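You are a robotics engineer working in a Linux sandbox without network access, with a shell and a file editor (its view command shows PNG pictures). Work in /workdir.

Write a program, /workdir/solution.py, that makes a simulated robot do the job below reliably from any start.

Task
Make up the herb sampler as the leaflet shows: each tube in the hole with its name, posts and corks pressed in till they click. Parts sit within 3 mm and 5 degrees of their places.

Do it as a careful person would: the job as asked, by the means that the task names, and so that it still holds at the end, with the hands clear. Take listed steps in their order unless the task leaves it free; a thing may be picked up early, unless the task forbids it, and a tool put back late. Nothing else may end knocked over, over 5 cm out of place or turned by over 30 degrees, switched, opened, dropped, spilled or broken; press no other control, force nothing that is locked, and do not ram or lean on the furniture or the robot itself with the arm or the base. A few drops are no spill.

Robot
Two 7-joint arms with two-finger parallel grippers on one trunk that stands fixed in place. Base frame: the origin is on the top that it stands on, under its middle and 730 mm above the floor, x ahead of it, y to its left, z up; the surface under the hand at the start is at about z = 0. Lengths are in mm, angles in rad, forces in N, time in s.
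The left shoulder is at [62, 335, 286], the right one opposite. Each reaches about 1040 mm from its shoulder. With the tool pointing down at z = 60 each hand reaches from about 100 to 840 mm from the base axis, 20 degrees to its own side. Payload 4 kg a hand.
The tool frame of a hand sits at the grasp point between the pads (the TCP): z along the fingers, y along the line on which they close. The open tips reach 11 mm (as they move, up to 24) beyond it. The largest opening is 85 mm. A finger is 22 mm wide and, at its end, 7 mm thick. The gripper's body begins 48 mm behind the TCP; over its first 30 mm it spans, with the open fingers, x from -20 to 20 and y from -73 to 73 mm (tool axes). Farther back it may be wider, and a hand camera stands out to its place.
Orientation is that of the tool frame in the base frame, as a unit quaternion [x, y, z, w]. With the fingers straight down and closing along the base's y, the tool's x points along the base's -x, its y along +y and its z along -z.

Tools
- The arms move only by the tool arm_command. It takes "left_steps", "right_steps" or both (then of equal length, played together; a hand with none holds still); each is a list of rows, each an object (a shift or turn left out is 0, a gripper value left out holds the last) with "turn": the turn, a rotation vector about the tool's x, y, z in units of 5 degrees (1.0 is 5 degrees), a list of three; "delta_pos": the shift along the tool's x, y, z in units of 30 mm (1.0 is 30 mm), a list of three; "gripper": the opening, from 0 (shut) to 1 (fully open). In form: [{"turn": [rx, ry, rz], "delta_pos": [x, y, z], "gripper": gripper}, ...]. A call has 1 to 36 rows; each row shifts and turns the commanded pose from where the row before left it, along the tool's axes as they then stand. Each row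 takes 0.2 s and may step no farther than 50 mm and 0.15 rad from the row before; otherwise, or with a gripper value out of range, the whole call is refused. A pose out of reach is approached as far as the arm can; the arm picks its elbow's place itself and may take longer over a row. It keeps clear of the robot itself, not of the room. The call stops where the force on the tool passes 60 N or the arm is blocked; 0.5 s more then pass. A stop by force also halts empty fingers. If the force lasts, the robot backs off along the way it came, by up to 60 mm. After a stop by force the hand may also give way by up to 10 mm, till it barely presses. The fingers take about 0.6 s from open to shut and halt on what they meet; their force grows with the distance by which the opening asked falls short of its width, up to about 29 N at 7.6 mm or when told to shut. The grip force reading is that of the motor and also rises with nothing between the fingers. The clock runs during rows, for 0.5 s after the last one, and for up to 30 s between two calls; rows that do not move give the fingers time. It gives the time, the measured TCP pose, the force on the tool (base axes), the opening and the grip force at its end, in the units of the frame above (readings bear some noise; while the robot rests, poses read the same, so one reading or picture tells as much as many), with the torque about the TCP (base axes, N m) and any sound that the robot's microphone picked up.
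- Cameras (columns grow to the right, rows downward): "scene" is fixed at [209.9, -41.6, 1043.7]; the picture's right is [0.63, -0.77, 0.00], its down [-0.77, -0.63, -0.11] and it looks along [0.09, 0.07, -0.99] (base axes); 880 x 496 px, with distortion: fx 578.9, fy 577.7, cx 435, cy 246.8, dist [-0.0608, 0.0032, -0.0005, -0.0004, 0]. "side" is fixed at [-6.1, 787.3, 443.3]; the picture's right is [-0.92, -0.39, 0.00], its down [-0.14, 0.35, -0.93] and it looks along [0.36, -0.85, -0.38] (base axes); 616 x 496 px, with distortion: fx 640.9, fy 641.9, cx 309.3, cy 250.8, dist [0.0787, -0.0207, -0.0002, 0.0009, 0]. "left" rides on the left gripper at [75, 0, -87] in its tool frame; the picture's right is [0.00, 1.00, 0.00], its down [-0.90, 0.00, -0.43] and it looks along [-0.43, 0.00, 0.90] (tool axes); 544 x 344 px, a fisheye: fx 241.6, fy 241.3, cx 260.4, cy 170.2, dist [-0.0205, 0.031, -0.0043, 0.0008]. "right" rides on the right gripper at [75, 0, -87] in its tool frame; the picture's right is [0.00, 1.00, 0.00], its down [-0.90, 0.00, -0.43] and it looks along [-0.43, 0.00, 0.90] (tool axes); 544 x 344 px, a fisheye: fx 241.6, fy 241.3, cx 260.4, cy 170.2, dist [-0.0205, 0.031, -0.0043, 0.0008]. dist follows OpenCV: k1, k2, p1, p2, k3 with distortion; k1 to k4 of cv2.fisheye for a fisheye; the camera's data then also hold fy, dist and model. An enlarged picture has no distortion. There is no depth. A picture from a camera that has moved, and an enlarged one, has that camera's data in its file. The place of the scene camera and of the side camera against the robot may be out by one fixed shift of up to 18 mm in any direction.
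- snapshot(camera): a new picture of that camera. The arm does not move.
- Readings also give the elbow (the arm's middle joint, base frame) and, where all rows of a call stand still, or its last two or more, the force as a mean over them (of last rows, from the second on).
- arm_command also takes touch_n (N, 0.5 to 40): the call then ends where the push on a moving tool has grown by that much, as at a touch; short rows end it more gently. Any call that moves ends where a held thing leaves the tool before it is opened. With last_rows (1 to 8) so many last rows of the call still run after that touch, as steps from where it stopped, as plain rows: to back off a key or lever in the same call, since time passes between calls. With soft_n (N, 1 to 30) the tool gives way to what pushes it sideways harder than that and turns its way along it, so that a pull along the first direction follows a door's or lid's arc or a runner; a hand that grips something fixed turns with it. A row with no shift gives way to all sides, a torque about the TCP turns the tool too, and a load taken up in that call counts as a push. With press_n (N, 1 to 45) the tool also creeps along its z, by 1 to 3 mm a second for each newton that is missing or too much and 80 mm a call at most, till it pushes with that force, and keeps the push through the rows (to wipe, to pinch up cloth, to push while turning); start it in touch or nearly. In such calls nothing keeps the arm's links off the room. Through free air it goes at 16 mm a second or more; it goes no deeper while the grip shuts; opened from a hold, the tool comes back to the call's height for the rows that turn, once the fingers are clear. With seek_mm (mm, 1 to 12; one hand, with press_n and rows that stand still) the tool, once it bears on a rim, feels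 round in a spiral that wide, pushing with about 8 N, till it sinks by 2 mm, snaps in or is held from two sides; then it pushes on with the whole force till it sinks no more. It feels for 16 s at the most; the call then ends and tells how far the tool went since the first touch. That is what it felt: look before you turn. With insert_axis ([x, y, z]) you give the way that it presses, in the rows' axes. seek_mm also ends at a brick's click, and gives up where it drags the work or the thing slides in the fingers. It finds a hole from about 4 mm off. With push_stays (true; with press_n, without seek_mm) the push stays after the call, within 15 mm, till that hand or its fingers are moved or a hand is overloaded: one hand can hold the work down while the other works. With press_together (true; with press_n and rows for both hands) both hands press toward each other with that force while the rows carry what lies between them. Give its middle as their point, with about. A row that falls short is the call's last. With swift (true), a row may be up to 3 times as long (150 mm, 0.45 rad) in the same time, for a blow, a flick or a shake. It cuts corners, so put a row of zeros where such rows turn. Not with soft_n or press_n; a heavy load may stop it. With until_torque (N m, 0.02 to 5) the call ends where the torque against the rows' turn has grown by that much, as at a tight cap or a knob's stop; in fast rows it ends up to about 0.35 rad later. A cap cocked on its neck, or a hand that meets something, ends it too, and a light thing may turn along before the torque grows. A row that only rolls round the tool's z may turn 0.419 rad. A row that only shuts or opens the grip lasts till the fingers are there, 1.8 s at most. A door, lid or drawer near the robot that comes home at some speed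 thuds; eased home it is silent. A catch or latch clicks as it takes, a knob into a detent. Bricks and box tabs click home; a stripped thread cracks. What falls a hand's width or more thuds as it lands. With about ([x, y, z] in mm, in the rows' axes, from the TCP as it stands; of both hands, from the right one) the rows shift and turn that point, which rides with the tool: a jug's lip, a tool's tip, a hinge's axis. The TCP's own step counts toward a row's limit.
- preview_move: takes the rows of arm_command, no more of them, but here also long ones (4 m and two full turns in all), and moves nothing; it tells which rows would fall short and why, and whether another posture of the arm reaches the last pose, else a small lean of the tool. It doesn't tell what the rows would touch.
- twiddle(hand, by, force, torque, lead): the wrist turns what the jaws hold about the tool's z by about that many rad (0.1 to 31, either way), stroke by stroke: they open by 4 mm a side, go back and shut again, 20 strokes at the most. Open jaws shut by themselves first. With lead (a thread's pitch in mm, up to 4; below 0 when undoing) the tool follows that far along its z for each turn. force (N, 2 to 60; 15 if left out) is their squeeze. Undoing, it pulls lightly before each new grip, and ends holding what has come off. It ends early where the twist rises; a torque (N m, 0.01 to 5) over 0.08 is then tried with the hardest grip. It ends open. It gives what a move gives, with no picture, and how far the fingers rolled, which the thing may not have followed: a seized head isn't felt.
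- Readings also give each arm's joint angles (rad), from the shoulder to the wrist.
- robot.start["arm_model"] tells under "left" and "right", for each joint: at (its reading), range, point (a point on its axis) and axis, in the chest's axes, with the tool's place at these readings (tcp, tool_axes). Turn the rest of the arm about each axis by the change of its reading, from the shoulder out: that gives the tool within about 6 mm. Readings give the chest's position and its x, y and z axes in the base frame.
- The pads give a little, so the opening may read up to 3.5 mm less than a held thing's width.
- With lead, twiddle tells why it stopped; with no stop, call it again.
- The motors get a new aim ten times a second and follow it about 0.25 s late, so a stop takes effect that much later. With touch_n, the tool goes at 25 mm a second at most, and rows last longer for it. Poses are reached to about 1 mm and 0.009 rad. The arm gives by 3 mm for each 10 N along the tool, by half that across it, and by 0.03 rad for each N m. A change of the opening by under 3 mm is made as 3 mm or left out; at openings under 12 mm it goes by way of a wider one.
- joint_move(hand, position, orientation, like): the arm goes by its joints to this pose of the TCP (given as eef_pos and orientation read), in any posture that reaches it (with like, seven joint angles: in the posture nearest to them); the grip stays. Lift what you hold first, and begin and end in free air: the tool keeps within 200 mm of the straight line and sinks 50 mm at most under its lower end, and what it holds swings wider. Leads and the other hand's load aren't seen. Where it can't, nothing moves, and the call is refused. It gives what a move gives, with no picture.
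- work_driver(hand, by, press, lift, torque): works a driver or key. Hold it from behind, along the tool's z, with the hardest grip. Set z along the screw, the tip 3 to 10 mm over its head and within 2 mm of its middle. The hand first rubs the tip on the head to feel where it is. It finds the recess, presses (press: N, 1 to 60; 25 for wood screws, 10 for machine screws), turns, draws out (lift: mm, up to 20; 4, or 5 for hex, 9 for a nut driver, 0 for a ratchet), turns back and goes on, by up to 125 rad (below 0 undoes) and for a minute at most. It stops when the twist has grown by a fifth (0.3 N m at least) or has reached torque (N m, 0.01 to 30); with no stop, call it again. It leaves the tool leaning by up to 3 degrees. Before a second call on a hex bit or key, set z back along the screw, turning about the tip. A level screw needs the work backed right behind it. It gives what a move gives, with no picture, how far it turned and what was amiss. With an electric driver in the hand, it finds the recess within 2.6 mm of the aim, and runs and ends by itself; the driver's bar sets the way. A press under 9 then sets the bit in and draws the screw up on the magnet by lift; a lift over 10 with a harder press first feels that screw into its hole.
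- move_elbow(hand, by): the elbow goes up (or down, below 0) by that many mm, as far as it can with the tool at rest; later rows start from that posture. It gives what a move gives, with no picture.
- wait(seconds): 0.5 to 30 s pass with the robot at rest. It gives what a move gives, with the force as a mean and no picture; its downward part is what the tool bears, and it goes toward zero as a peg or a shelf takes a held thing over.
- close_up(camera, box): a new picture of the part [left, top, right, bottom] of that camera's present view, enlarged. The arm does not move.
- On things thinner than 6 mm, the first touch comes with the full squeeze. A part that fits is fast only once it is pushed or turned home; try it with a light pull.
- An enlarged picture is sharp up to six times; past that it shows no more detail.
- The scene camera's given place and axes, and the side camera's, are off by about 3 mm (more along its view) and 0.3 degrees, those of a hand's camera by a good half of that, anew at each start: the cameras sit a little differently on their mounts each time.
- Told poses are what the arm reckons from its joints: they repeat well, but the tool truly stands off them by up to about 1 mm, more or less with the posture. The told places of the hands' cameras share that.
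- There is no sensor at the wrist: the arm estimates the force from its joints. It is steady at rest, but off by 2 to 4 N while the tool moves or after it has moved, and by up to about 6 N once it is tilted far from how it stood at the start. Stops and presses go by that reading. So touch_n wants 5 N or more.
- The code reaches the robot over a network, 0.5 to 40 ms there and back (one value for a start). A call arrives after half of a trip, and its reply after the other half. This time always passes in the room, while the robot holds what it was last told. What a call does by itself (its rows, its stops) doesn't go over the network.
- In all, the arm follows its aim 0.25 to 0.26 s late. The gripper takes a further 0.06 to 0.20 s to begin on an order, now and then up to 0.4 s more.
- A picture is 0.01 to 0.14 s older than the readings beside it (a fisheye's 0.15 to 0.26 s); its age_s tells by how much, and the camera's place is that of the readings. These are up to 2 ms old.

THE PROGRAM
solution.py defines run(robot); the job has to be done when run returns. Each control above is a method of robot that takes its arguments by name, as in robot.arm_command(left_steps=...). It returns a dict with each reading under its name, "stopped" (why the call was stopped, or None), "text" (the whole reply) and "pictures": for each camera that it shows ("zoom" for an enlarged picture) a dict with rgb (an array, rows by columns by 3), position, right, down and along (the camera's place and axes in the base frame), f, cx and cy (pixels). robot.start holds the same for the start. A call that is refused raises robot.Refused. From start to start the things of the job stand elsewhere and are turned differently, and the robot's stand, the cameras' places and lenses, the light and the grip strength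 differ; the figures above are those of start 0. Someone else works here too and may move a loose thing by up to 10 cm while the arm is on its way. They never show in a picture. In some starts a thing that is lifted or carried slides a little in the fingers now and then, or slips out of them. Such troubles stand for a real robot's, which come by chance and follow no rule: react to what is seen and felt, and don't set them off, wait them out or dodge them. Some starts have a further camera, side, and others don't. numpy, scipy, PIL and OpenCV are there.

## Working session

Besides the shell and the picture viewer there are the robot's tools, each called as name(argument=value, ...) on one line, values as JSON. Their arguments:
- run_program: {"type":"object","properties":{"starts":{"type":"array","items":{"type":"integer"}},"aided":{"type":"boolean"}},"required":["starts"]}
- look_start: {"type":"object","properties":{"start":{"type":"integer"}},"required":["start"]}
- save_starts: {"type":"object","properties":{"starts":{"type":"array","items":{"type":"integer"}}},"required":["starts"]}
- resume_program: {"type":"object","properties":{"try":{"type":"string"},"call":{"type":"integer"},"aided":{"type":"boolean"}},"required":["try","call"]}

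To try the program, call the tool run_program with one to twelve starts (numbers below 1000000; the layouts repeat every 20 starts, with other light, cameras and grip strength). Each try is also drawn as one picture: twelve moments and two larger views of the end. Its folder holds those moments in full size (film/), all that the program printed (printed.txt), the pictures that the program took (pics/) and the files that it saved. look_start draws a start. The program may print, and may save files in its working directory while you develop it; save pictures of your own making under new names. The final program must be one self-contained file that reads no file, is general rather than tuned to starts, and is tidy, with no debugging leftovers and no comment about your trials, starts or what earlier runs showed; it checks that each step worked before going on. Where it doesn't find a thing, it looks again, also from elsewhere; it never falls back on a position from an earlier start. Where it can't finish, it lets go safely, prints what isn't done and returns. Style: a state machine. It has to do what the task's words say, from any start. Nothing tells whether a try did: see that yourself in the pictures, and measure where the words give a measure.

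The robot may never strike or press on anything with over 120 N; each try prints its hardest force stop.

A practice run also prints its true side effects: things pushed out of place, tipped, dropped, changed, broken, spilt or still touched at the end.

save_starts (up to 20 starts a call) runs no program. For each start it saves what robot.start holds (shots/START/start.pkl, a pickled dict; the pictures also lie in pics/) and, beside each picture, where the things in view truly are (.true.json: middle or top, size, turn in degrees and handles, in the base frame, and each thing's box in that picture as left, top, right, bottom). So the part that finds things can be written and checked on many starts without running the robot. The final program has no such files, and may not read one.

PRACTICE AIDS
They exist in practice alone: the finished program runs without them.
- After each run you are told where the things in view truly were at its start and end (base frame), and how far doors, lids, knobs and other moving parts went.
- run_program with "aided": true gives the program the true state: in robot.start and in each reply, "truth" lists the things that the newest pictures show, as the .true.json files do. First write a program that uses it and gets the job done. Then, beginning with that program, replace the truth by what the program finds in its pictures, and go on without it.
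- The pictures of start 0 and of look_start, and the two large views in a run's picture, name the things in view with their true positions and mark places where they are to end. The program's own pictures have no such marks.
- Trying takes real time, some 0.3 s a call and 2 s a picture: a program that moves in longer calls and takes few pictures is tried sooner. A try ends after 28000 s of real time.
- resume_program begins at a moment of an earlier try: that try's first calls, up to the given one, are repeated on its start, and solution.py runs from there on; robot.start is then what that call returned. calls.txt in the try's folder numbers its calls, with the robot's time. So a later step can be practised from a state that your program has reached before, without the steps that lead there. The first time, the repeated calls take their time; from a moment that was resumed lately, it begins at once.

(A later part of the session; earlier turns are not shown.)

```bash
cd /workdir && cat src/b_vision.py src/d_survey.py
```

```text
# ---------------------------------------------------------------- seeing

COLOUR_AXES = np.array([[0.3, 0.5, 0.2], [0.8, -0.8, 0.0], [0.3, 0.3, -0.6]], np.float32)
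LINEAR_LIGHT = (np.arange(256, dtype=np.float32) / 255) ** np.float32(2.2)
FAINT_EDGE = 0.11
NO_BALLS = np.zeros((0, 4))


def sample(image, pixels):
    pixels = pixels.astype(np.float32)
    return cv2.remap(image, pixels[..., 0], pixels[..., 1], cv2.INTER_LINEAR)


def edge_tensor(rgb, blur):
    """The products xx, xy, yy of the colour gradient, and what they come to at a faint edge."""
    image = cv2.GaussianBlur(cv2.transform(cv2.LUT(rgb, LINEAR_LIGHT), COLOUR_AXES), (0, 0), blur)
    gx, gy = (cv2.Sobel(image, cv2.CV_32F, *order, scale=2.5 * blur / 8)
              for order in ((1, 0), (0, 1)))
    faint = FAINT_EDGE * (image[..., 0] + 0.012)
    return np.dstack([(gx * gx).sum(2), (gx * gy).sum(2), (gy * gy).sum(2), faint * faint])


def edge_across(tensor, nx, ny):
    """The contrast across a direction, and from 0 to 1 how surely an edge runs square to it."""
    xx, xy, yy, faint = np.moveaxis(tensor, -1, 0)
    across = np.maximum(nx * nx * xx + 2 * nx * ny * xy + ny * ny * yy, 0)
    share = across / (xx + yy + 1e-12)
    return np.sqrt(across), across / (across + faint + 1e-12) * share * share * share


class View:
    """A picture and its camera. fix corrects the camera's told pose; blockers are balls
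    (x, y, z, radius) that hide what lies behind them."""

    def __init__(self, picture, fix=Pose(), blockers=NO_BALLS):
        self.picture, self.blockers = picture, blockers
        self.rgb = np.ascontiguousarray(picture['rgb'], np.uint8)
        axes = np.array([picture[name] for name in ('right', 'down', 'along')], float).T
        self.pose = fix @ Pose(picture['position'], axes)
        self.size = np.array(self.rgb.shape[1::-1])
        self.tensor = None

    def project(self, points):
        data = self.picture
        x, y, z = np.moveaxis(self.pose.local(points), -1, 0)
        if data.get('model') == 'fisheye':
            off_axis = np.hypot(x, y) + 1e-9
            angle = np.arctan2(off_axis, z)
            gain = angle * np.polyval(np.r_[data['dist'][::-1], 1], angle ** 2) / off_axis
        else:
            gain = 1 / np.maximum(z, 1)
            if data.get('dist') is not None:
                gain = gain * np.polyval([*data['dist'][1::-1], 1], (x * x + y * y) * gain ** 2)
        return np.stack([x * gain * data['f'] + data['cx'],
                         y * gain * data.get('fy', data['f']) + data['cy']], -1)

    def pixel(self, point):
        """How many mm a pixel spans at a point."""
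        return norm(point - self.pose.p) / self.picture['f']

    def covers(self, points, border=3):
        pixels = self.project(points)
        return ((pixels > border) & (pixels < self.size - 1 - border)).all(-1)

    def shows(self, points, blockers=NO_BALLS):
        balls = np.vstack([self.blockers, blockers])
        rays, centres = points - self.pose.p, balls[:, :3] - self.pose.p
        along = unit(rays) @ centres.T
        depth = balls[:, 3] ** 2 - (centres ** 2).sum(1) + along ** 2
        hidden = (depth > 0) & (along > 0) & (along < norm(rays)[:, None])
        return self.covers(points) & ~hidden.any(1)

    def colours(self, points):
        return sample(self.rgb, self.project(points)[None])[0].astype(float)

    def edges_near(self, points, tangents, reach):
        """For each outline point its normal in the picture, and the offsets (in pixels) and
        strengths of the edges that cross that normal."""
        if self.tensor is None:
            self.tensor = edge_tensor(self.rgb, 1.1)
        pixels = self.project(points)
        normals = unit(self.project(points + 0.1 * tangents) - pixels)[:, ::-1] * [1, -1]
        offsets = np.arange(-np.ceil(reach) - 2, np.ceil(reach) + 3)
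        strip = sample(self.tensor, pixels[:, None] + offsets[:, None] * normals[:, None])
        contrast, sure = edge_across(strip, normals[:, :1], normals[:, 1:])
        before, here, after = contrast[:, :-2], contrast[:, 1:-1], contrast[:, 2:]
        peak = (here > before) & (here >= after)
        shift = 0.5 * (after - before) / np.maximum(2 * here - before - after, 1e-12)
        return normals, offsets[1:-1] + peak * shift, peak * sure[:, 1:-1]


def enlarged(robot, camera, lens, points, margin):
    """A close-up of the part of a camera's present view, lens, that holds the points."""
    points = np.reshape(points, (-1, 3))
    pixels = np.clip(lens.project(points), 0, lens.size)
    border = max(margin / lens.pixel(points.mean(0)), 4)
    low = np.maximum(pixels.min(0) - border, 0)
    high = np.minimum(pixels.max(0) + border, lens.size)
    return robot.close_up(camera=camera, box=[int(v) for v in (*low, *high)])['pictures']['zoom']


def search(view, templates, low, high, cell, least, count):
    """Slide things that stand at x = y = 0 over an area of the table and return the best hits."""
    eye, level = view.pose.p, np.mean([t.pose.p[2] for t in templates])
    outlines = [t.outline(eye - [*(low + high) / 2, 0], 4 * cell)[0] for t in templates]
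    relief = max(np.abs(points[:, 2] - level).max() for points in outlines)
    slant = 1.2 * norm(np.maximum(abs(low - eye[:2]), abs(high - eye[:2]))) / (eye[2] - level)
    rim = int((max(norm(o[:, :2]).max() for o in outlines) + 2 * relief * slant) / cell) + 4
    cells = np.ceil((high - low) / cell).astype(int)
    maps = edge_maps(view, low - rim * cell, cells + 2 * rim, cell, level)
    window = max(20, int(2 * (eye[2] - level) / relief))
    best, which = np.zeros(cells, np.float32), np.zeros(cells, int)
    for xs, ys in itertools.product(*(np.array_split(np.arange(n), -(-n // window))
                                      for n in cells)):
        anchor = np.r_[low + cell * np.array([xs.mean(), ys.mean()]), 0]
        area = np.s_[xs[0]:xs[-1] + 1, ys[0]:ys[-1] + 1]
        for number, template in enumerate(templates):
            spots, bins, weights = flat_outline(template, eye - anchor, level, 3 * cell)
            corners = np.clip(np.round(spots / cell).astype(int), -rim, rim) + rim + [xs[0], ys[0]]
            total = np.zeros((len(xs), len(ys)), np.float32)
            for (i, j), k, weight in zip(corners, bins, weights / weights.sum()):
                cv2.scaleAdd(maps[k, i:i + len(xs), j:j + len(ys)], weight, total, total)
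            which[area][total > best[area]] = number
            best[area] = np.maximum(best[area], total)
    peaks = np.argwhere((best >= cv2.dilate(best, np.ones((9, 9)))) & (best > least))
    hits = []
    for i, j in sorted(peaks, key=lambda peak: -best[tuple(peak)])[:count]:
        template = templates[which[i, j]]
        hits.append(template.at(template.pose.moved(np.r_[low + cell * np.array([i, j]), 0])))
    return hits


def edge_maps(view, low, cells, cell, level):
    """The picture laid onto a level plane: how sure an edge is in each of eight directions."""
    fine = int(np.clip(round(cell / view.pixel(np.r_[low + cells * cell / 2, level])), 2, 4))
    xs, ys = (start + cell * ((np.arange(n * fine) + 0.5) / fine - 0.5)
              for start, n in zip(low, cells))
    plane = np.stack(np.meshgrid(xs, ys, [level], indexing='ij'), -1)[:, :, 0]
    tensor = edge_tensor(sample(view.rgb, view.project(plane)), 1.0)
    tensor *= cv2.erode(view.covers(plane).astype(np.uint8), np.ones((7, 7)))[..., None]
    maps = []
    for angle in np.arange(8, dtype=np.float32) * np.float32(np.pi / 8):
        sure = cv2.dilate(edge_across(tensor, np.cos(angle), -np.sin(angle))[1], np.ones((3, 3)))
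        maps.append(cv2.GaussianBlur(cv2.resize(sure, None, fx=1 / fine, fy=1 / fine,
                                                interpolation=cv2.INTER_AREA), (0, 0), 0.6))
    return np.array(maps)


def flat_outline(thing, eye, level, step):
    """A thing's outline as the eye throws it onto a level plane, with each piece's direction."""
    points, tangents, weights = thing.outline(eye, step)
    spots, ahead = ((eye + (p - eye) * (eye[2] - level) / (eye[2] - p[:, 2:]))[:, :2]
                    for p in (points, points + 0.1 * tangents))
    bins = np.round(np.arctan2(*(ahead - spots).T[::-1]) / (np.pi / 8)).astype(int) % 8
    return spots, bins, weights


def freedoms(shifts=(), turns=()):
    """The ways in which a thing may be off, as rows of shift and turn of the likely size."""
    return np.array([np.r_[v, 0, 0, 0] for v in shifts] +
                    [np.r_[0, 0, 0, np.radians(v)] for v in turns])


def fit(views, thing, ways, reach, blockers=NO_BALLS):
    """Move a thing along the given ways, by about reach at most, till its outline lies on the
    pictures' edges. Returns it with the share of its outline that matched as its score."""
    finest = max(0.12, 0.8 * min(view.pixel(thing.pose.p) for view in views))
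    step = np.clip(thing.shape.size / 40, 0.8, 3.0)
    amounts, fitted = np.zeros(len(ways)), thing
    widths = np.geomspace(max(reach / 5, 2 * finest), finest, 4)
    for width in widths:
        wide = width == widths[0]
        parts = [edge_evidence(view, fitted, ways, step, 1.3 * reach if wide else 4 * width, width,
                               blockers) for view in views]
        parts = [part for part in parts if part]
        if not parts:
            return replace(thing, score=0.0)
        change = best_guess(parts, len(ways)) if wide else np.zeros(len(ways))
        for _ in range(5):
            matrix, pull = np.eye(len(ways)), -amounts
            for slopes, offsets, strengths, weights in parts:
                near = strengths * np.exp(-0.5 * (offsets - (slopes @ change)[:, None]) ** 2)
                share = near * (0.3 * weights / (near.sum(1) + 0.1))[:, None]
                matrix = matrix + slopes.T @ (slopes * share.sum(1)[:, None])
                pull = pull + slopes.T @ (share * offsets).sum(1)
            change = np.linalg.solve(matrix, pull)
        amounts = amounts + change
        fitted = thing.at(thing.pose.moved(*np.split(amounts @ ways, 2)))
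    matched = sum(weights @ (strengths * np.exp(-(offsets - (slopes @ change)[:, None]) ** 2 / 8))
                  .max(1) for slopes, offsets, strengths, weights in parts)
    fitted.score = matched / (sum(part[3].sum() for part in parts) + 8)
    return fitted


def edge_evidence(view, thing, ways, step, reach, width, blockers):
    """How each outline point moves with each way, and the edges near it, in units of width."""
    points, tangents, weights = thing.outline(view.pose.p, step)
    seen = view.shows(points, blockers)
    if seen.sum() < 12:
        return None
    points, pixel = points[seen], view.pixel(thing.pose.p)
    normals, offsets, strengths = view.edges_near(points, tangents[seen], reach / pixel)
    motions = ways[:, None, :3] + np.cross(ways[:, None, 3:], points - thing.pose.p)
    slopes = ((view.project(points + 0.01 * motions) - view.project(points)) * normals).sum(2) * 100
    scale = min(pixel / width, 1.25)
    return slopes.T * scale, offsets * scale, strengths, weights[seen]


def best_guess(parts, size):
    """Of many guesses at how far a thing is off, the one that puts most outline on edges."""
    guesses = np.random.default_rng(0).normal(size=(1500, size)) * np.linspace(0, 1.3, 1500)[:, None]
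    merit = -0.002 * (guesses ** 2).sum(1) * sum(part[3].sum() for part in parts)
    for slopes, offsets, strengths, weights in parts:
        span = int(2 * np.abs(offsets).max()) + 4
        grid = np.arange(-span, span + 1) / 2
        table = (strengths[:, None] * np.exp(-0.5 * (offsets[:, None] - grid[:, None]) ** 2)).max(2)
        index = np.clip(np.round(2 * guesses @ slopes.T).astype(int) + span, 0, 2 * span)
        merit += table[np.arange(len(table)), index] @ weights
    return guesses[np.argmax(merit)]


def mount_error(tools, sightings):
    """How a hand camera sits off its told place, in the tool's axes, from where the base seemed
    to be at several tool poses."""
    ends = np.outer(POST_HOLES, (1, 0, 0)) + BASE.top * UP
    first = Pose([*sightings[0].p[:2], BOARD_TOP + BASE.top],
                 leaning(azimuth(sightings[0].R[:, 0])))

    def error(x):
        return Pose(x[:3], rotation(x[3:6]))

    def misfit(x):
        base = first.moved([x[6], x[7], 0], x[8] * UP).world(ends)
        gaps = [(tool @ error(x) @ tool.inverse() @ seen).world(ends) - base
                for tool, seen in zip(tools, sightings)]
        return np.r_[np.ravel(gaps) / 0.25, x[:3] / 4, x[3:6] / 0.004]

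    return error(least_squares(misfit, np.zeros(9)).x)


# ---------------------------------------------------------------- finding things

WORK_AREA = np.array([[90.0, -620.0], [620.0, 560.0]])
OVERVIEW_PIXEL = 0.5


def resting(shape, pitch, yaws=(0,)):
    """A thing at x = y = 0 as it rests on the board, in several headings."""
    return [Thing(shape, Pose((BOARD_TOP + shape.height(pitch)) * UP, leaning(yaw, pitch)),
                  top_known=shape is not POST) for yaw in yaws]


TEMPLATES = {
    BASE: [resting(BASE, 0, np.arange(-180, 0, 2.5))],
    RAIL: [resting(RAIL, 0, np.arange(-180, 0, 2.5))],
    TUBE: [resting(TUBE, 0), resting(TUBE, 90, range(0, 360, 6))],
    POST: [resting(POST, 90, np.arange(-180, 0, 7.5))],
    CORK: [resting(CORK, 0), resting(CORK, 180), resting(CORK, 90, range(0, 360, 15)),
           resting(CORK, 68, range(0, 360, 15))]}


def overview(robot, lens):
    """Close-ups of the scene camera joined into one picture that looks straight down."""
    (low, high), eye = WORK_AREA, lens.pose.p
    size = ((high - low) / OVERVIEW_PIXEL).astype(int)
    whole = View({'rgb': np.zeros((size[1], size[0], 3), np.uint8), 'position': eye, 'right': X,
                  'down': -Y, 'along': -UP, 'f': eye[2] / OVERVIEW_PIXEL,
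                  'cx': (eye[0] - low[0]) / OVERVIEW_PIXEL,
                  'cy': (high[1] - eye[1]) / OVERVIEW_PIXEL})
    corners = np.array(list(itertools.product(*WORK_AREA.T, [0])))
    grid = np.array(list(itertools.product(*np.linspace(low, high, 80).T, [0])))
    grid, tile = grid[lens.covers(grid)], lens.size / 4
    for cell in np.unique(lens.project(grid) // tile, axis=0):
        box = np.clip([cell * tile - [4, 3], (cell + 1) * tile + [4, 3]], 0, lens.size)
        part = View(robot.close_up(camera='scene', box=box.astype(int).ravel().tolist())
                    ['pictures']['zoom'])
        shared = grid[part.covers(grid)]
        gain = np.median((lens.colours(shared) + 1) / (part.colours(shared) + 1))
        warp = cv2.getPerspectiveTransform(*(view.project(corners).astype(np.float32)
                                             for view in (part, whole)))
        cv2.warpPerspective(cv2.convertScaleAbs(part.rgb, alpha=gain), warp, tuple(size),
                            whole.rgb, borderMode=cv2.BORDER_TRANSPARENT)
    return whole.picture


def tints(colours):
    """Colours without their brightness."""
    logs = np.log(colours + 4)
    return logs - logs.mean(-1, keepdims=True)


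def hue(colours):
    r, g, b = tints(np.median(colours, axis=0))
    return np.degrees(np.arctan2(np.sqrt(3) * (g - b), 2 * r - g - b))


class Palette:
    """How one camera sees the wood of the base and the labels of its holes."""

    def __init__(self, view, base):
        def patch(x, y):
            return view.colours(base.pose.world([(x + i, y + j, BASE.top)
                                                 for i in (-8, -4, 0, 4, 8) for j in (-2, 0, 2)]))
        self.wood = tints(np.median([patch(x, -LABEL_ROW) for x in TUBE_HOLES], axis=(0, 1)))
        self.labels = np.array([hue(patch(x, LABEL_ROW)) for x in TUBE_HOLES])

    def judged(self, view, thing):
        """The thing with the hue of its band, or with a lower score if it isn't of wood."""
        if thing.shape is TUBE:
            band = view.colours(thing.pose.world(TUBE.colour_spots(thing.pose.local(view.pose.p))))
            return replace(thing, hues=abs(wrap(hue(band) - self.labels)))
        if isinstance(thing.shape, Plate):
            return thing
        rim = thing.outline(view.pose.p, 3)[0]
        off = norm(tints(view.colours(0.7 * rim + 0.3 * thing.pose.p)) - self.wood)
        return replace(thing, score=thing.score - max(np.percentile(off, 75) - 0.2, 0))


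def explained(view, thing, others):
    """Whether a thing would lie in one of the others or behind it."""
    sight = thing.pose.p + np.outer(np.arange(0, 300, 1.5), unit(view.pose.p - thing.pose.p))
    *centres, radii = thing.balls().T
    return any(other.distance(sight).min() < 0 or
               (other.distance(np.transpose(centres)) < radii - 6).any()
               for other in others if norm(other.pose.p - sight).min() < other.shape.size + 60)


def candidates(view, room, templates, area, cell, count, others=()):
    """Things like the templates that may rest on the board or the table in an area."""
    found = []
    for group in templates:
        hits = (hit for hit in search(view, group, *area, cell, 0.3, 30 * count)
                if not explained(view, hit, others))
        for hit in itertools.islice(hits, count):
            ray = hit.pose.p - view.pose.p
            lower = hit.at(hit.pose.moved(-BOARD_TOP * ray / ray[2]))
            guesses = ([hit] if room.inside(hit.pose.p) > -3 else []) + (
                [lower] if room.inside(lower.pose.p) < -5 else [])
            ways = freedoms([1.3 * cell * X, 1.3 * cell * Y], [min(4, 120 / hit.shape.size) * UP])
            found += [fit([view], guess, ways, 2.5 * cell) for guess in guesses]
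    return found


def best_of(things):
    return max(things, key=lambda thing: thing.score, default=None)


def same_way_up(pose, earlier):
    """Both ends of a post look alike: keep the one that was its top."""
    return pose if pose.axis @ earlier.axis > 0 else pose @ Pose(R=leaning(0, 180))


def around(point, reach):
    return point[:2] + [[-reach], [reach]]


def find_board(lens, whole):
    """The board, with its height as the scene camera makes it out."""
    templates = [Thing(BOARD, Pose(BOARD.top * UP, leaning(yaw))) for yaw in range(50, 131, 2)]
    hits = search(lens, templates, *around(WORK_AREA.mean(0), 300), 4, 0.3, 3)
    board = best_of(fit([lens], hit, freedoms([8 * X, 8 * Y, 15 * UP], [UP]), 20) for hit in hits)
    for reach in (8, 3) if board else ():
        board = fit([whole], board, freedoms(np.diag([0.4, 0.4, 1]) * reach, [0.3 * UP]), reach)
    return board


def find_leaflet(lens, board):
    templates = [Thing(LEAFLET, Pose(132 * UP, leaning(yaw, -62) @ leaning(90)))
                 for yaw in range(-24, 25, 2)]
    hits = search(lens, templates, *(board.pose.p[:2] + [[130, -400], [400, 400]]), 5, 0.2, 6)
    return best_of(fit([lens], hit, freedoms([5 * X, 5 * Y], [UP]), 10) for hit in hits)


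def balls_of(things):
    return np.vstack([NO_BALLS] + [thing.balls() for thing in things])


def rack_seen(view, room, reach, others=(), change=Pose()):
    """The base as a picture shows it and the rail on it, if the rack stands about where it did
    before a change. Other things may hide a part of it."""
    parts = [thing.at(change @ thing.pose) for thing in room.rack()]
    ways = freedoms([0.5 * reach * X, 0.5 * reach * Y, 0.4 * UP], [0.2 * reach * UP])
    plates = [part for part in parts if part.shape in (BASE, RAIL)]
    fits = [fit([view], plate, ways, reach,
                balls_of([part for part in parts[1:] if part is not plate] + list(others)))
            for plate in plates]
    scores = np.array([seen.score for seen in fits])
    weights = (scores >= min(scores.max(), 0.5)) * (scores + 0.01)
    offsets = [(*(seen.pose.p - plate.pose.p)[:2], wrap(azimuth(seen.pose.R[:, 0]) -
                                                        azimuth(plate.pose.R[:, 0])))
               for seen, plate in zip(fits, plates)]
    x, y, turn = np.average(offsets, axis=0, weights=weights)
    return Thing(BASE, parts[0].pose.moved([x, y, 0], np.radians(turn) * UP), scores.max())


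def find_rack(view, room, reach):
    """The base, wherever within reach mm the rack now stands."""
    top = ([rail for rail in room.all(RAIL) if rail.done] + [room.base])[0].pose
    shape = BASE if top is room.base.pose else RAIL
    templates = [Thing(shape, top.moved(-top.p * [1, 1, 0], np.radians(turn) * UP))
                 for turn in np.arange(-reach / 3, reach / 3, 2.5)]
    changes = [hit.pose @ top.inverse()
               for hit in search(view, templates, *around(top.p, reach), 2.5, 0.25, 4)]
    return best_of(rack_seen(view, room, 5, change=change) for change in [Pose()] + changes)
```

```bash
cd /workdir && cat dev/debug.py dev/build.sh dev/ksim.py; ls runs | tail -30
```

```text
# ======== development only
import time as _time, traceback as _tb, pickle as _pk
import builtins as _b
def print(*a):
    with open('log.txt','a') as f: _b.print(*a,file=f)
    if a and isinstance(a[0],str) and not a[0].startswith((' ','END')) and not a[0][0].isdigit(): _b.print(_N[0],' '.join(map(str,a))[:90])
np.set_printoptions(precision=2,suppress=True,linewidth=200)
def _d(t):
    if t is None: return 'None'
    a=t.pose.axis; return '%s %s tilt %.1f az %.0f sc %.2f'%(t.shape.name,t.pose.p.round(1),np.degrees(np.arccos(np.clip(a[2],-1,1))),azimuth(a if isinstance(t.shape,Turned) else t.pose.R[:,0]),t.score)
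def _p(p): return '%s (%.0f,%.0f)'%(p.p.round(1),*tool_angles(p.R))
_N=[0]; _T=[0.]; _K=[0]
class _Spy:
    def __init__(s,r): s._r=r; s.start=r.start; s.Refused=r.Refused
    def __getattr__(s,n):
        f=getattr(s._r,n)
        def g(**k):
            _N[0]+=1
            try: r=f(**k)
            except s._r.Refused as e: print('      refused',n,str(e)[:150]); raise
            _T[0]=r.get('t',_T[0])
            if n in('joint_move',): print('      ',n)
            if r.get('stopped') and 'as much as was asked' not in r['stopped']: print('      STOP',r['stopped'][:200])
            for l in r.get('text','').splitlines():
                if n not in('preview_move','snapshot','close_up') and not l.startswith(('t:','stopped','left_','right_','chest','left joints','right joints','hardest press','stops so far')) and not(n=='move_elbow' and 'out of reach' in l) and not l.startswith(('zzz',)): print('      ',l[:90])
            if 'left_elbow' in r:
                with open('arms.txt','a') as fh: _b.print(_N[0],n,len(k.get('left_steps',k.get('right_steps',[]))),*[x for h in('left','right') for q in('_eef_pos','_orientation','_elbow','_joint angles') for x in r[h+q]],file=fh)
            if 'touch_n' in k: print('       F',r['left_ft_force' if 'left_steps' in k else 'right_ft_force'])
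            return r
        return g
def _shot(view,things,tag):
    im=np.ascontiguousarray(view.rgb[:,:,::-1]).copy()
    for t in things:
        P,T,w=t.outline(view.pose.p,max(1.5,t.shape.size/30)); ok=view.shows(P)
        for u in view.project(P[ok]): cv2.circle(im,(int(u[0]*16),int(u[1]*16)),14,(255,0,0),-1,cv2.LINE_AA,4)
    _K[0]+=1; cv2.putText(im,'%d %s %s'%(_N[0],tag,' '.join('%.2f'%t.score for t in things[:3])),(4,18),0,.6,(0,255,0),2)
    cv2.imwrite('v%03d_%s.jpg'%(_K[0],tag),im)
def _ser(t): return t and dict(shape=t.shape.name,p=t.pose.p,R=t.pose.R,score=t.score,hues=t.hues,herb=t.herb,top_known=t.top_known,seat=t.seat,done=t.done)
def _dump(job,view,tag,**k):
    pal={n:(p.wood,p.labels) for n,p in job.palettes.items()}
    pic=dict(view.picture); pic['rgb']=cv2.imencode('.png',view.rgb)[1]
    _pk.dump(dict(picture=pic,pose=(view.pose.p,view.pose.R),blockers=view.blockers,things=[_ser(t) for t in job.room.things],board=_ser(job.room.board),pal=pal,arm=job.arm.name,tool=(job.arm.pose.p,job.arm.pose.R),call=_N[0],**k),open('d%03d_%s.pkl'%(_K[0],tag),'wb'))
def _wrap(cls,name,after=None,before=None):
    f=getattr(cls,name)
    def g(self,*a,**k):
        if before: before(self,*a,**k)
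        r=f(self,*a,**k)
        if after: after(self,r,*a,**k)
        return r
    g.__name__=name; setattr(cls,name,g)
for _n in 'set_up survey calibrate choose search approach grasp carry set_down insert press inspect recover finish'.split():
    if hasattr(Job,_n): _wrap(Job,_n,before=lambda s,n=_n:print('%d t%.0f c%.0f %s'%(_N[0],_T[0],_time.process_time(),n.upper())))
_V=[None]
_wrap(Arm,'look',after=lambda s,r,*a,**k:_V.__setitem__(0,r))
_wrap(Job,'take_stock',after=lambda s,r,v,*a:([print('   ',_d(t),'' if t.hues is None else t.hues.round()) for t in s.room.things if t.shape in SEATS and t.seat is None],_shot(v,[t for t in s.room.things],'stock'),_dump(s,v,'stock',args=a)))
_wrap(Job,'calibrate',after=lambda s,r:print('    fix',s.scene_fix.p,[a.mount_error.p for a in s.room.arms],_d(s.room.base),_d(s.room.board)))
_wrap(Planner,'best_grasp',after=lambda s,r,*a:print('    plan',r and '%.1f %s %s open %.0f %s herb %s'%(r.cost,r.arm.name,_p(r.tool),r.opening,_d(r.thing),r.thing.herb)))
_wrap(Planner,'best_placing',after=lambda s,r,a,*_:print('    placing',r and '%.1f seat %s %s'%(r.cost,r.seat,_p(r.target@a.load.pose.inverse()))))
_wrap(Job,'recognise',after=lambda s,r,v,t:(print('    seen',_d(r),'moved',(r.pose.p-t.pose.p).round(1),'' if r.hues is None else r.hues.round()),_shot(v,[r],'seen'),_dump(s,v,'seen',index=s.room.things.index(t),result=_ser(r))))
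_L=[None]
_wrap(Job,'measure_load',before=lambda s:_L.__setitem__(0,s.arm.load),after=lambda s,r:(print('    load w%.1f'%s.arm.opening,(s.arm.load.pose.p-_L[0].pose.p).round(2),np.degrees(rotation_vector(s.arm.load.pose.R@_L[0].pose.R.T)).round(1),'sc %.2f'%s.arm.load.score,'KEPT' if s.arm.load is _L[0] else ''),_shot(_V[0],[s.held()],'load'),_dump(s,_V[0],'load',before=_ser(_L[0]),result=_ser(s.arm.load))))
_rs=rack_seen
def rack_seen(view,room,reach,others=(),change=Pose()):
    r=_rs(view,room,reach,others,change)
    if others: print('    rack',(r.pose.p-room.base.pose.p).round(2),'%.2f deg sc %.2f'%(r.pose.apart(room.base.pose)[1],r.score)); _shot(view,[r],'rack')
    return r
_fit=fit; _F=[None]
def fit(*a,**k): _F[0]=_fit(*a,**k); return _F[0]
_wrap(Job,'tube_mouth',after=lambda s,r,n:(print('    mouth',(r-s.room.seat(TUBE,n).world(TUBE.top*UP)).round(2),'sc %.2f'%_F[0].score),_shot(_V[0],[_F[0]],'mouth'),_dump(s,_V[0],'mouth',result=_ser(_F[0]),held=_ser(s.held()))))
_B=[None]
_wrap(Arm,'feel',before=lambda s,g,*a:_B.__setitem__(0,s.pose.p-g.p),after=lambda s,r,g,f,st:print('    feel %dN from %s to %s %s'%(f,_B[0].round(2),(s.pose.p-g.p).round(2),'TOUCH' if r else '')))
def _seat(s,r,sh,n):
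    if not _F[0]: return
    t=next((t for t in s.room.all(sh) if t.seat==n),None)
    print('    seat',n,sh.name,t and ('%.2f'%t.score,t.done,t.herb,(t.pose.p-s.room.seat(sh,n).p).round(1))); _shot(_V[0],[t or _F[0]],'seat'); _dump(s,_V[0],'seat',result=_ser(t),shape=sh.name,number=n)
_wrap(Job,'check_seat',before=lambda s,*a:_F.__setitem__(0,None),after=_seat)
MOST_TROUBLES=7
def run(robot):
    try: Job(_Spy(robot)).run()
    except Exception as e: print(' '+_tb.format_exc()); print('CRASH',repr(e)[:100])
    print('END calls',_N[0],'t',_T[0])
#!/bin/bash
cd /workdir; if [ "$1" = final ]; then cat src/[a-z]_*.py > solution.py; else cat src/[a-z]_*.py dev/debug.py > solution.py; fi; python3 -m py_compile solution.py && (python3 -m pyflakes solution.py 2>/dev/null; wc -l solution.py)
# kinematic dry run of the planner: python3 dev/ksim.py first last [v]
import os; os.environ['OMP_NUM_THREADS']=os.environ['OPENBLAS_NUM_THREADS']='1'
exec(open('/workdir/dev/dv.py').read())
cv2.setNumThreads(1)
class Sim:
    class Refused(Exception): pass
    def __init__(s,S):
        s.start=S; s.ch={h:Chain(S['arm_model'][h],S['chest position']) for h in('left','right')}
        s.q={h:np.array(S[h+'_joint angles'],float) for h in s.ch}; s.w={h:85. for h in s.ch}; s.worst=(99,); s.job=None; s.n=0; s.jm=0; s.t=0
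        s.start={**S,**s.reply()}
    def reply(s):
        r={'stopped':None,'text':''}
        for h,c in s.ch.items():
            P,A,T=c.forward(s.q[h]); r.update({h+'_eef_pos':T.p,h+'_orientation':Rotation.from_matrix(T.R).as_quat(),h+'_joint angles':s.q[h],h+'_elbow':P[3],h+'_gripper_width':s.w[h]})
        return r
    def solve(s,h,q,pose,n=4):
        c=s.ch[h]; lo,hi=c.limits.T+[[.05],[-.05]]
        for _ in range(n):
            P,A,T=c.forward(q); J=np.c_[np.cross(A,T.p-P),A*300].T; g=np.r_[pose.p-T.p,300*rotation_vector(pose.R@T.R.T)]
            if norm(g)<.3: break
            d=J.T@np.linalg.solve(J@J.T+25*np.eye(6),g); out=(q+d<lo)|(q+d>hi)
            if out.any():
                d0=(np.clip(q+d,lo,hi)-q)*out; J2=J*~out; d=d0+J2.T@np.linalg.solve(J2@J2.T+25*np.eye(6),g-J@d0)
            q=np.clip(q+d*min(1,.4/max(abs(d).max(),1e-9)),lo,hi)
        return q,max(c.forward(q)[2].apart(pose)*np.array([1,2]))
    def note(s,h,q):
        room=s.job.room
        if room.board:
            arm=[a for a in room.arms if a.name==h][0]; P,A,T=s.ch[h].forward(q)
            b=s.ch[h].link_balls(P[3][None],*stacked([T])); b[...,3]=60
            g=min(room.fixed_clearance(b,arm)[0],room.clearance(b)[0])
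            if g<s.worst[0]: s.worst=(round(g),h,T.p.round(),np.round(tool_angles(T.R)),P[3].round())
    def play(s,k,note):
        h='left' if 'left_steps' in k else 'right'; q=s.q[h]; pose=s.ch[h].forward(q)[2]; bad=False
        for r in k[h+'_steps']:
            if 'gripper' in r and note: s.w[h]=85*r['gripper']
            pose=pose@Pose(30*np.array(r.get('delta_pos',[0,0,0])),rotation(np.radians(5)*np.array(r.get('turn',[0,0,0.]))))
            q,e=s.solve(h,q,pose); bad|=e>3
            if note: s.note(h,q); s.t+=.2
        return h,q,bad
    def arm_command(s,**k):
        h,q,bad=s.play(k,True); s.q[h]=q; s.n+=1; s.t+=.5; return s.reply()
    def preview_move(s,**k): return {'text':'would fall short' if s.play(k,False)[2] else ''}
    def wait(s,seconds): return s.reply()
    def move_elbow(s,hand,by):
        c,q=s.ch[hand],s.q[hand]; lo,hi=c.limits.T+[[.08],[-.08]]; pose=c.forward(q)[2]; z0=c.forward(q)[0][3][2]
        for _ in range(40):
            P,A,T=c.forward(q); n=np.linalg.svd(np.c_[np.cross(A,T.p-P),A*300].T)[2][-1]*.05
            z,q2=max(((c.forward(q+k*n)[0][3][2],q+k*n) for k in(1,-1)),key=lambda x:x[0])
            if z<P[3][2]+.3 or (q2<lo).any() and (q2-q)[q2<lo].min()<0 or (q2>hi).any() and (q2-q)[q2>hi].max()>0 or z>z0+by: break
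            q=s.solve(hand,q2,pose)[0]; s.note(hand,q)
        s.q[hand]=q; s.t+=1; s.n+=1; return s.reply()
    def joint_move(s,hand,position,orientation,like):
        q,e=s.solve(hand,np.clip(like,*s.ch[hand].limits.T),Pose(position,Rotation.from_quat(orientation).as_matrix()),15)
        if e>1: raise s.Refused('no way')
        s.q[hand]=q; s.jm+=1; s.t+=8; s.n+=1; return s.reply()
def layout(seed):
    rng=np.random.default_rng(seed); T={}
    for t in truth(seed%20): T[(t['name'],tuple(np.round(t['centre'],-1)))]=t
    things=[from_truth(t) for t in T.values()]
    room=Room(); room.board=[t for t in things if t.shape is BOARD][0]; room.base=[t for t in things if t.shape is BASE][0]
    room.things=[room.base]+[t for t in things if t.shape not in(BOARD,BASE)]+[Thing(shape,room.board.pose@Pose([*p,BOARD.top+shape.top])) for shape,ps in((CUP,CUP_PLACES),(RING,RING_PLACES)) for p in ps]
    for i,t in enumerate(room.all(TUBE)): t.herb=i
    for t in room.all(POST): t.top_known=False
    if seed>=20:
        for t in room.all(POST)+room.all(CORK):
            for _ in range(200):
                p=t.pose.p+np.r_[rng.uniform(-70,70,2),0]; pitch=90 if t.shape is POST else rng.choice([0,0,0,0,90,180])
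                p[2]=t.shape.height(pitch)+10*(room.inside(p)>0); n=t.at(Pose(p,leaning(rng.uniform(0,360),pitch)))
                if room.clearance(n.balls()[None],[t])[0]>14 and abs(room.inside(p))>18 and p[0]>200: t.pose=n.pose; break
    return room,rng
class Dry(Job):
    def set_up(s):
        r=s.lay; s.park_both(); s.room.board,s.room.base,s.room.things=r.board,r.base,r.things
        for arm in s.room.arms:
            s.use(arm)
            for yaw in (0, np.copysign(90, arm.rest[1]), 180): arm.travel(Pose(r.base.pose.p + [30, 0, 160], tool_axes(yaw)), FULL_OPENING)
        return s.choose
    def survey(s): s.park_both(); return s.choose
    def name_tubes(s): pass
    def recognise(s,v,t): return replace(t,score=1)
    def measure_load(s): pass
    def aim(s): return s.placing.target
    def check_seat(s,*a): pass
    def set_down(s): s.aside+=1; return Job.set_down(s)
    def heard_click(s): c,s.click=s.click,False; return c
    def press(s): s.click=s.part.top_known or s.rng.random()<.5; return Job.press(s)
    def grasp(s):
        if V: print('  grasp %.1f'%s.plan.cost,s.plan.arm.name,s.plan.thing.shape.name,s.plan.tool.p.round(),np.round(tool_angles(s.plan.tool.R)))
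        s.robot.width=HANDLING[s.plan.thing.shape].width; s.costs.append(s.plan.cost); return Job.grasp(s)
Arm.look=lambda s,*a:None
def _push(s,goal,force): s.feel(goal,force,4); return 0
Arm.push=_push
def _grip(s,o): s.command([{'gripper':(o or s.robot.width)/85}]) if o or True else 0
Arm.grip=_grip
def rack_seen(view,room,*a,**k): return replace(room.base,score=1)
_ic,_gl,_cf,_fo=Arm.is_clear,Arm.glide,Arm.can_follow,Arm.follow
WHY=[]
def is_clear(self,across,goal,opening):
    r=_ic(self,across,goal,opening)
    if V and not r:
        up, down = plumb_line(self.pose, across[0]), plumb_line(across[-1], goal)
        places, axes = stacked(up + across + down); joints, elbows = self.chain.postures(places, axes); room=self.chain.leeway(joints)
        roll=np.unwrap(np.r_[self.joints[6], joints[:, 6]]); lean=joints[:, 1] * self.chain.signs[1]
        L=self.chain.link_balls(elbows, places,axes); H=carried(hand_balls(opening), places, axes)
        w='room' if room[len(up):].min()<.03 else 'roll' if abs(roll[1+len(up):]).max()>3 else 'lean' if lean.min() < min(lean[len(up)], lean[-1], 0) - 0.25 else 'Lth' if self.room.clearance(L).min()<0 else 'Lfix' if self.room.fixed_clearance(L,self).min()<0 else 'Hth' if self.room.clearance(H).min()<0 else 'Hfix' if self.room.fixed_clearance(H,self).min()<0 else '14'
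        WHY.append('%d%s'%(across[0].p[2],w))
    return r
def can_follow(s,p): r=_cf(s,p); WHY.append('%dCF%d'%(p[0].p[2],r)); return r
def follow(s,*a): r=_fo(s,*a); WHY.append('F%d'%r); return r
def glide(s,g,o):
    WHY.clear(); p=s.pose; q=s.joints; r=_gl(s,g,o)
    if V and not r: print('   glide',s.name,p.p.round(),np.round(tool_angles(p.R)),q.round(1),'->',g.p.round(),np.round(tool_angles(g.R)),s.chain.postures(*stacked([g]))[0][0].round(1),' '.join(WHY))
    return r
Arm.is_clear,Arm.glide,Arm.can_follow,Arm.follow=is_clear,glide,can_follow,follow
V=len(sys.argv)>3; MOST_TROUBLES=8; MOST_ROUNDS=70
S=pickle.load(open('/workdir/shots/1/start.pkl','rb'))
for seed in (range(int(sys.argv[1]),int(sys.argv[2])) if __name__=='__main__' else ()):
    R=Sim(S); J=R.job=Dry(R); J.lay,J.rng=layout(seed); J.click=False; J.aside=0; J.costs=[]; t0=time.time()
    J.run(); print('==',seed,'troubles',J.troubles,'aside',J.aside,'jm',R.jm,'t %.0f'%R.t,'cpu %.0f'%(time.time()-t0),'maxcost %.0f'%max(J.costs+[0]),'worst',*R.worst,flush=True)
020_start41
021_start41
022_start41
023_start100
023_start102
023_start103
023_start104
023_start105
023_start106
024_start100
026_start100
027_start105
027_start106
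027_start107
027_start108
028_start108
029_start103
029_start109
029_start110
029_start111
029_start112
029_start113
030_start1
031_start111
031_start114
032_start115
032_start116
032_start117
032_start118
032_start119
```

```bash
cd /workdir && for r in runs/03[12]_* runs/029_*; do echo $r $(grep -c 'INSERT' $r/log.txt) inserts; grep -E 'feel 8N' $r/log.txt | awk '{print}' | grep -E 'TOUCH' | sed -E 's/.* to \[(.*)\].*/\1/' | awk '{printf "%s ", $3} END {print ""}'; done
```

```text
runs/031_start111 20 inserts
6.49 6.1 5.59 5.99 5.91 16.77 16.45 16.25 16.35 16.45 5.95 16.09 16.62 16.62 16.72 16.62 6.12 16.4 16.6 16.8 16.5 5.9 16.15 16.08 16.38 5.98 5.91 
runs/031_start114 19 inserts
7.24 5.59 5.56 14.98 5.48 5.4 5.1 7.02 5.67 16.32 16.15 16.05 15.45 15.55 15.75 16.75 16.35 5.75 15.62 5.99 16.38 
runs/032_start115 20 inserts
6.42 5.24 5.39 15.38 5.3 5.81 5.4 6.15 16.17 5.29 16.19 5.65 16.06 15.26 16.06 15.26 15.76 15.86 16.28 16.68 6.48 16.63 16.38 16.28 5.68 
runs/032_start116 18 inserts
6.61 15.47 4.72 15.33 15.69 15.59 5.19 5.79 5.5 5.41 16.25 16.16 16.36 16.16 16.16 5.76 6.24 16.45 16.26 16.36 5.86 16.11 16.24 16.14 5.54 6.46 
runs/032_start117 20 inserts
6.67 6.05 15.59 15.05 5.15 5.93 6.18 6.62 5.62 15.96 15.59 15.79 15.59 15.69 15.09 16.29 16.39 16.19 16.49 6.19 6.11 6.09 15.77 5.56 5.83 
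runs/032_start118 19 inserts
6.56 6.15 5.61 5.41 6.01 5.76 6.46 16.45 5.69 9.24 16.84 15.44 15.44 4.84 16.8 16.48 16.58 
runs/032_start119 19 inserts
6.5 6.57 6.78 6.52 5.03 16.43 16.32 16.22 16.12 16.32 5.72 15.97 16.49 16.49 5.79 16.21 16.2 15.9 5.9 16.49 16.06 15.96 5.36 6.07 
runs/029_start103 17 inserts
6.58 5.24 5.78 5.41 15.58 15.21 4.91 5.64 16.83 6.7 16.9 5.94 16.36 16.02 16.12 15.92 5.42 6.18 6.27 
runs/029_start109 21 inserts
6.44 5.87 5.97 5.12 5.81 5.32 16.37 16.45 16.35 16.15 16.45 5.75 16.36 16.12 16.42 16.52 16.22 5.92 15.59 16.1 16.5 14.5 15.1 15.7 15.99 16.25 16.25 15.95 16.05 16.05 16.48 16.58 16.08 16.18 16.48 16.78 16.78 6.28 5.99 6.89 
runs/029_start110 16 inserts
6.54 6.2 6.06 6.06 5.39 4.89 6.82 16.72 16.21 16.11 6.31 16.63 6.16 16.09 16.45 16.35 6.05 7. 
runs/029_start111 2 inserts

runs/029_start112 18 inserts
6.97 5.81 5.91 5.17 5.71 5.66 16.53 15.9 16.2 16.2 16.1 15.6 16.6 16.6 16.5 16.6 6.1 16.24 5.92 16.74 16.57 16.47 16.47 5.97 16.71 6.65 6.8 
runs/029_start113 19 inserts
6.59 5.77 6.29 5.36 15.45 15.4 16.4 15.1 5.4 6.38 6.99 6.35 6.98 16.03 16.41 16.41 16.41 16.41 6.11 15.25 15.6 15.6 15.7 15.7 15.7 16.42 16.52 5.82 
```

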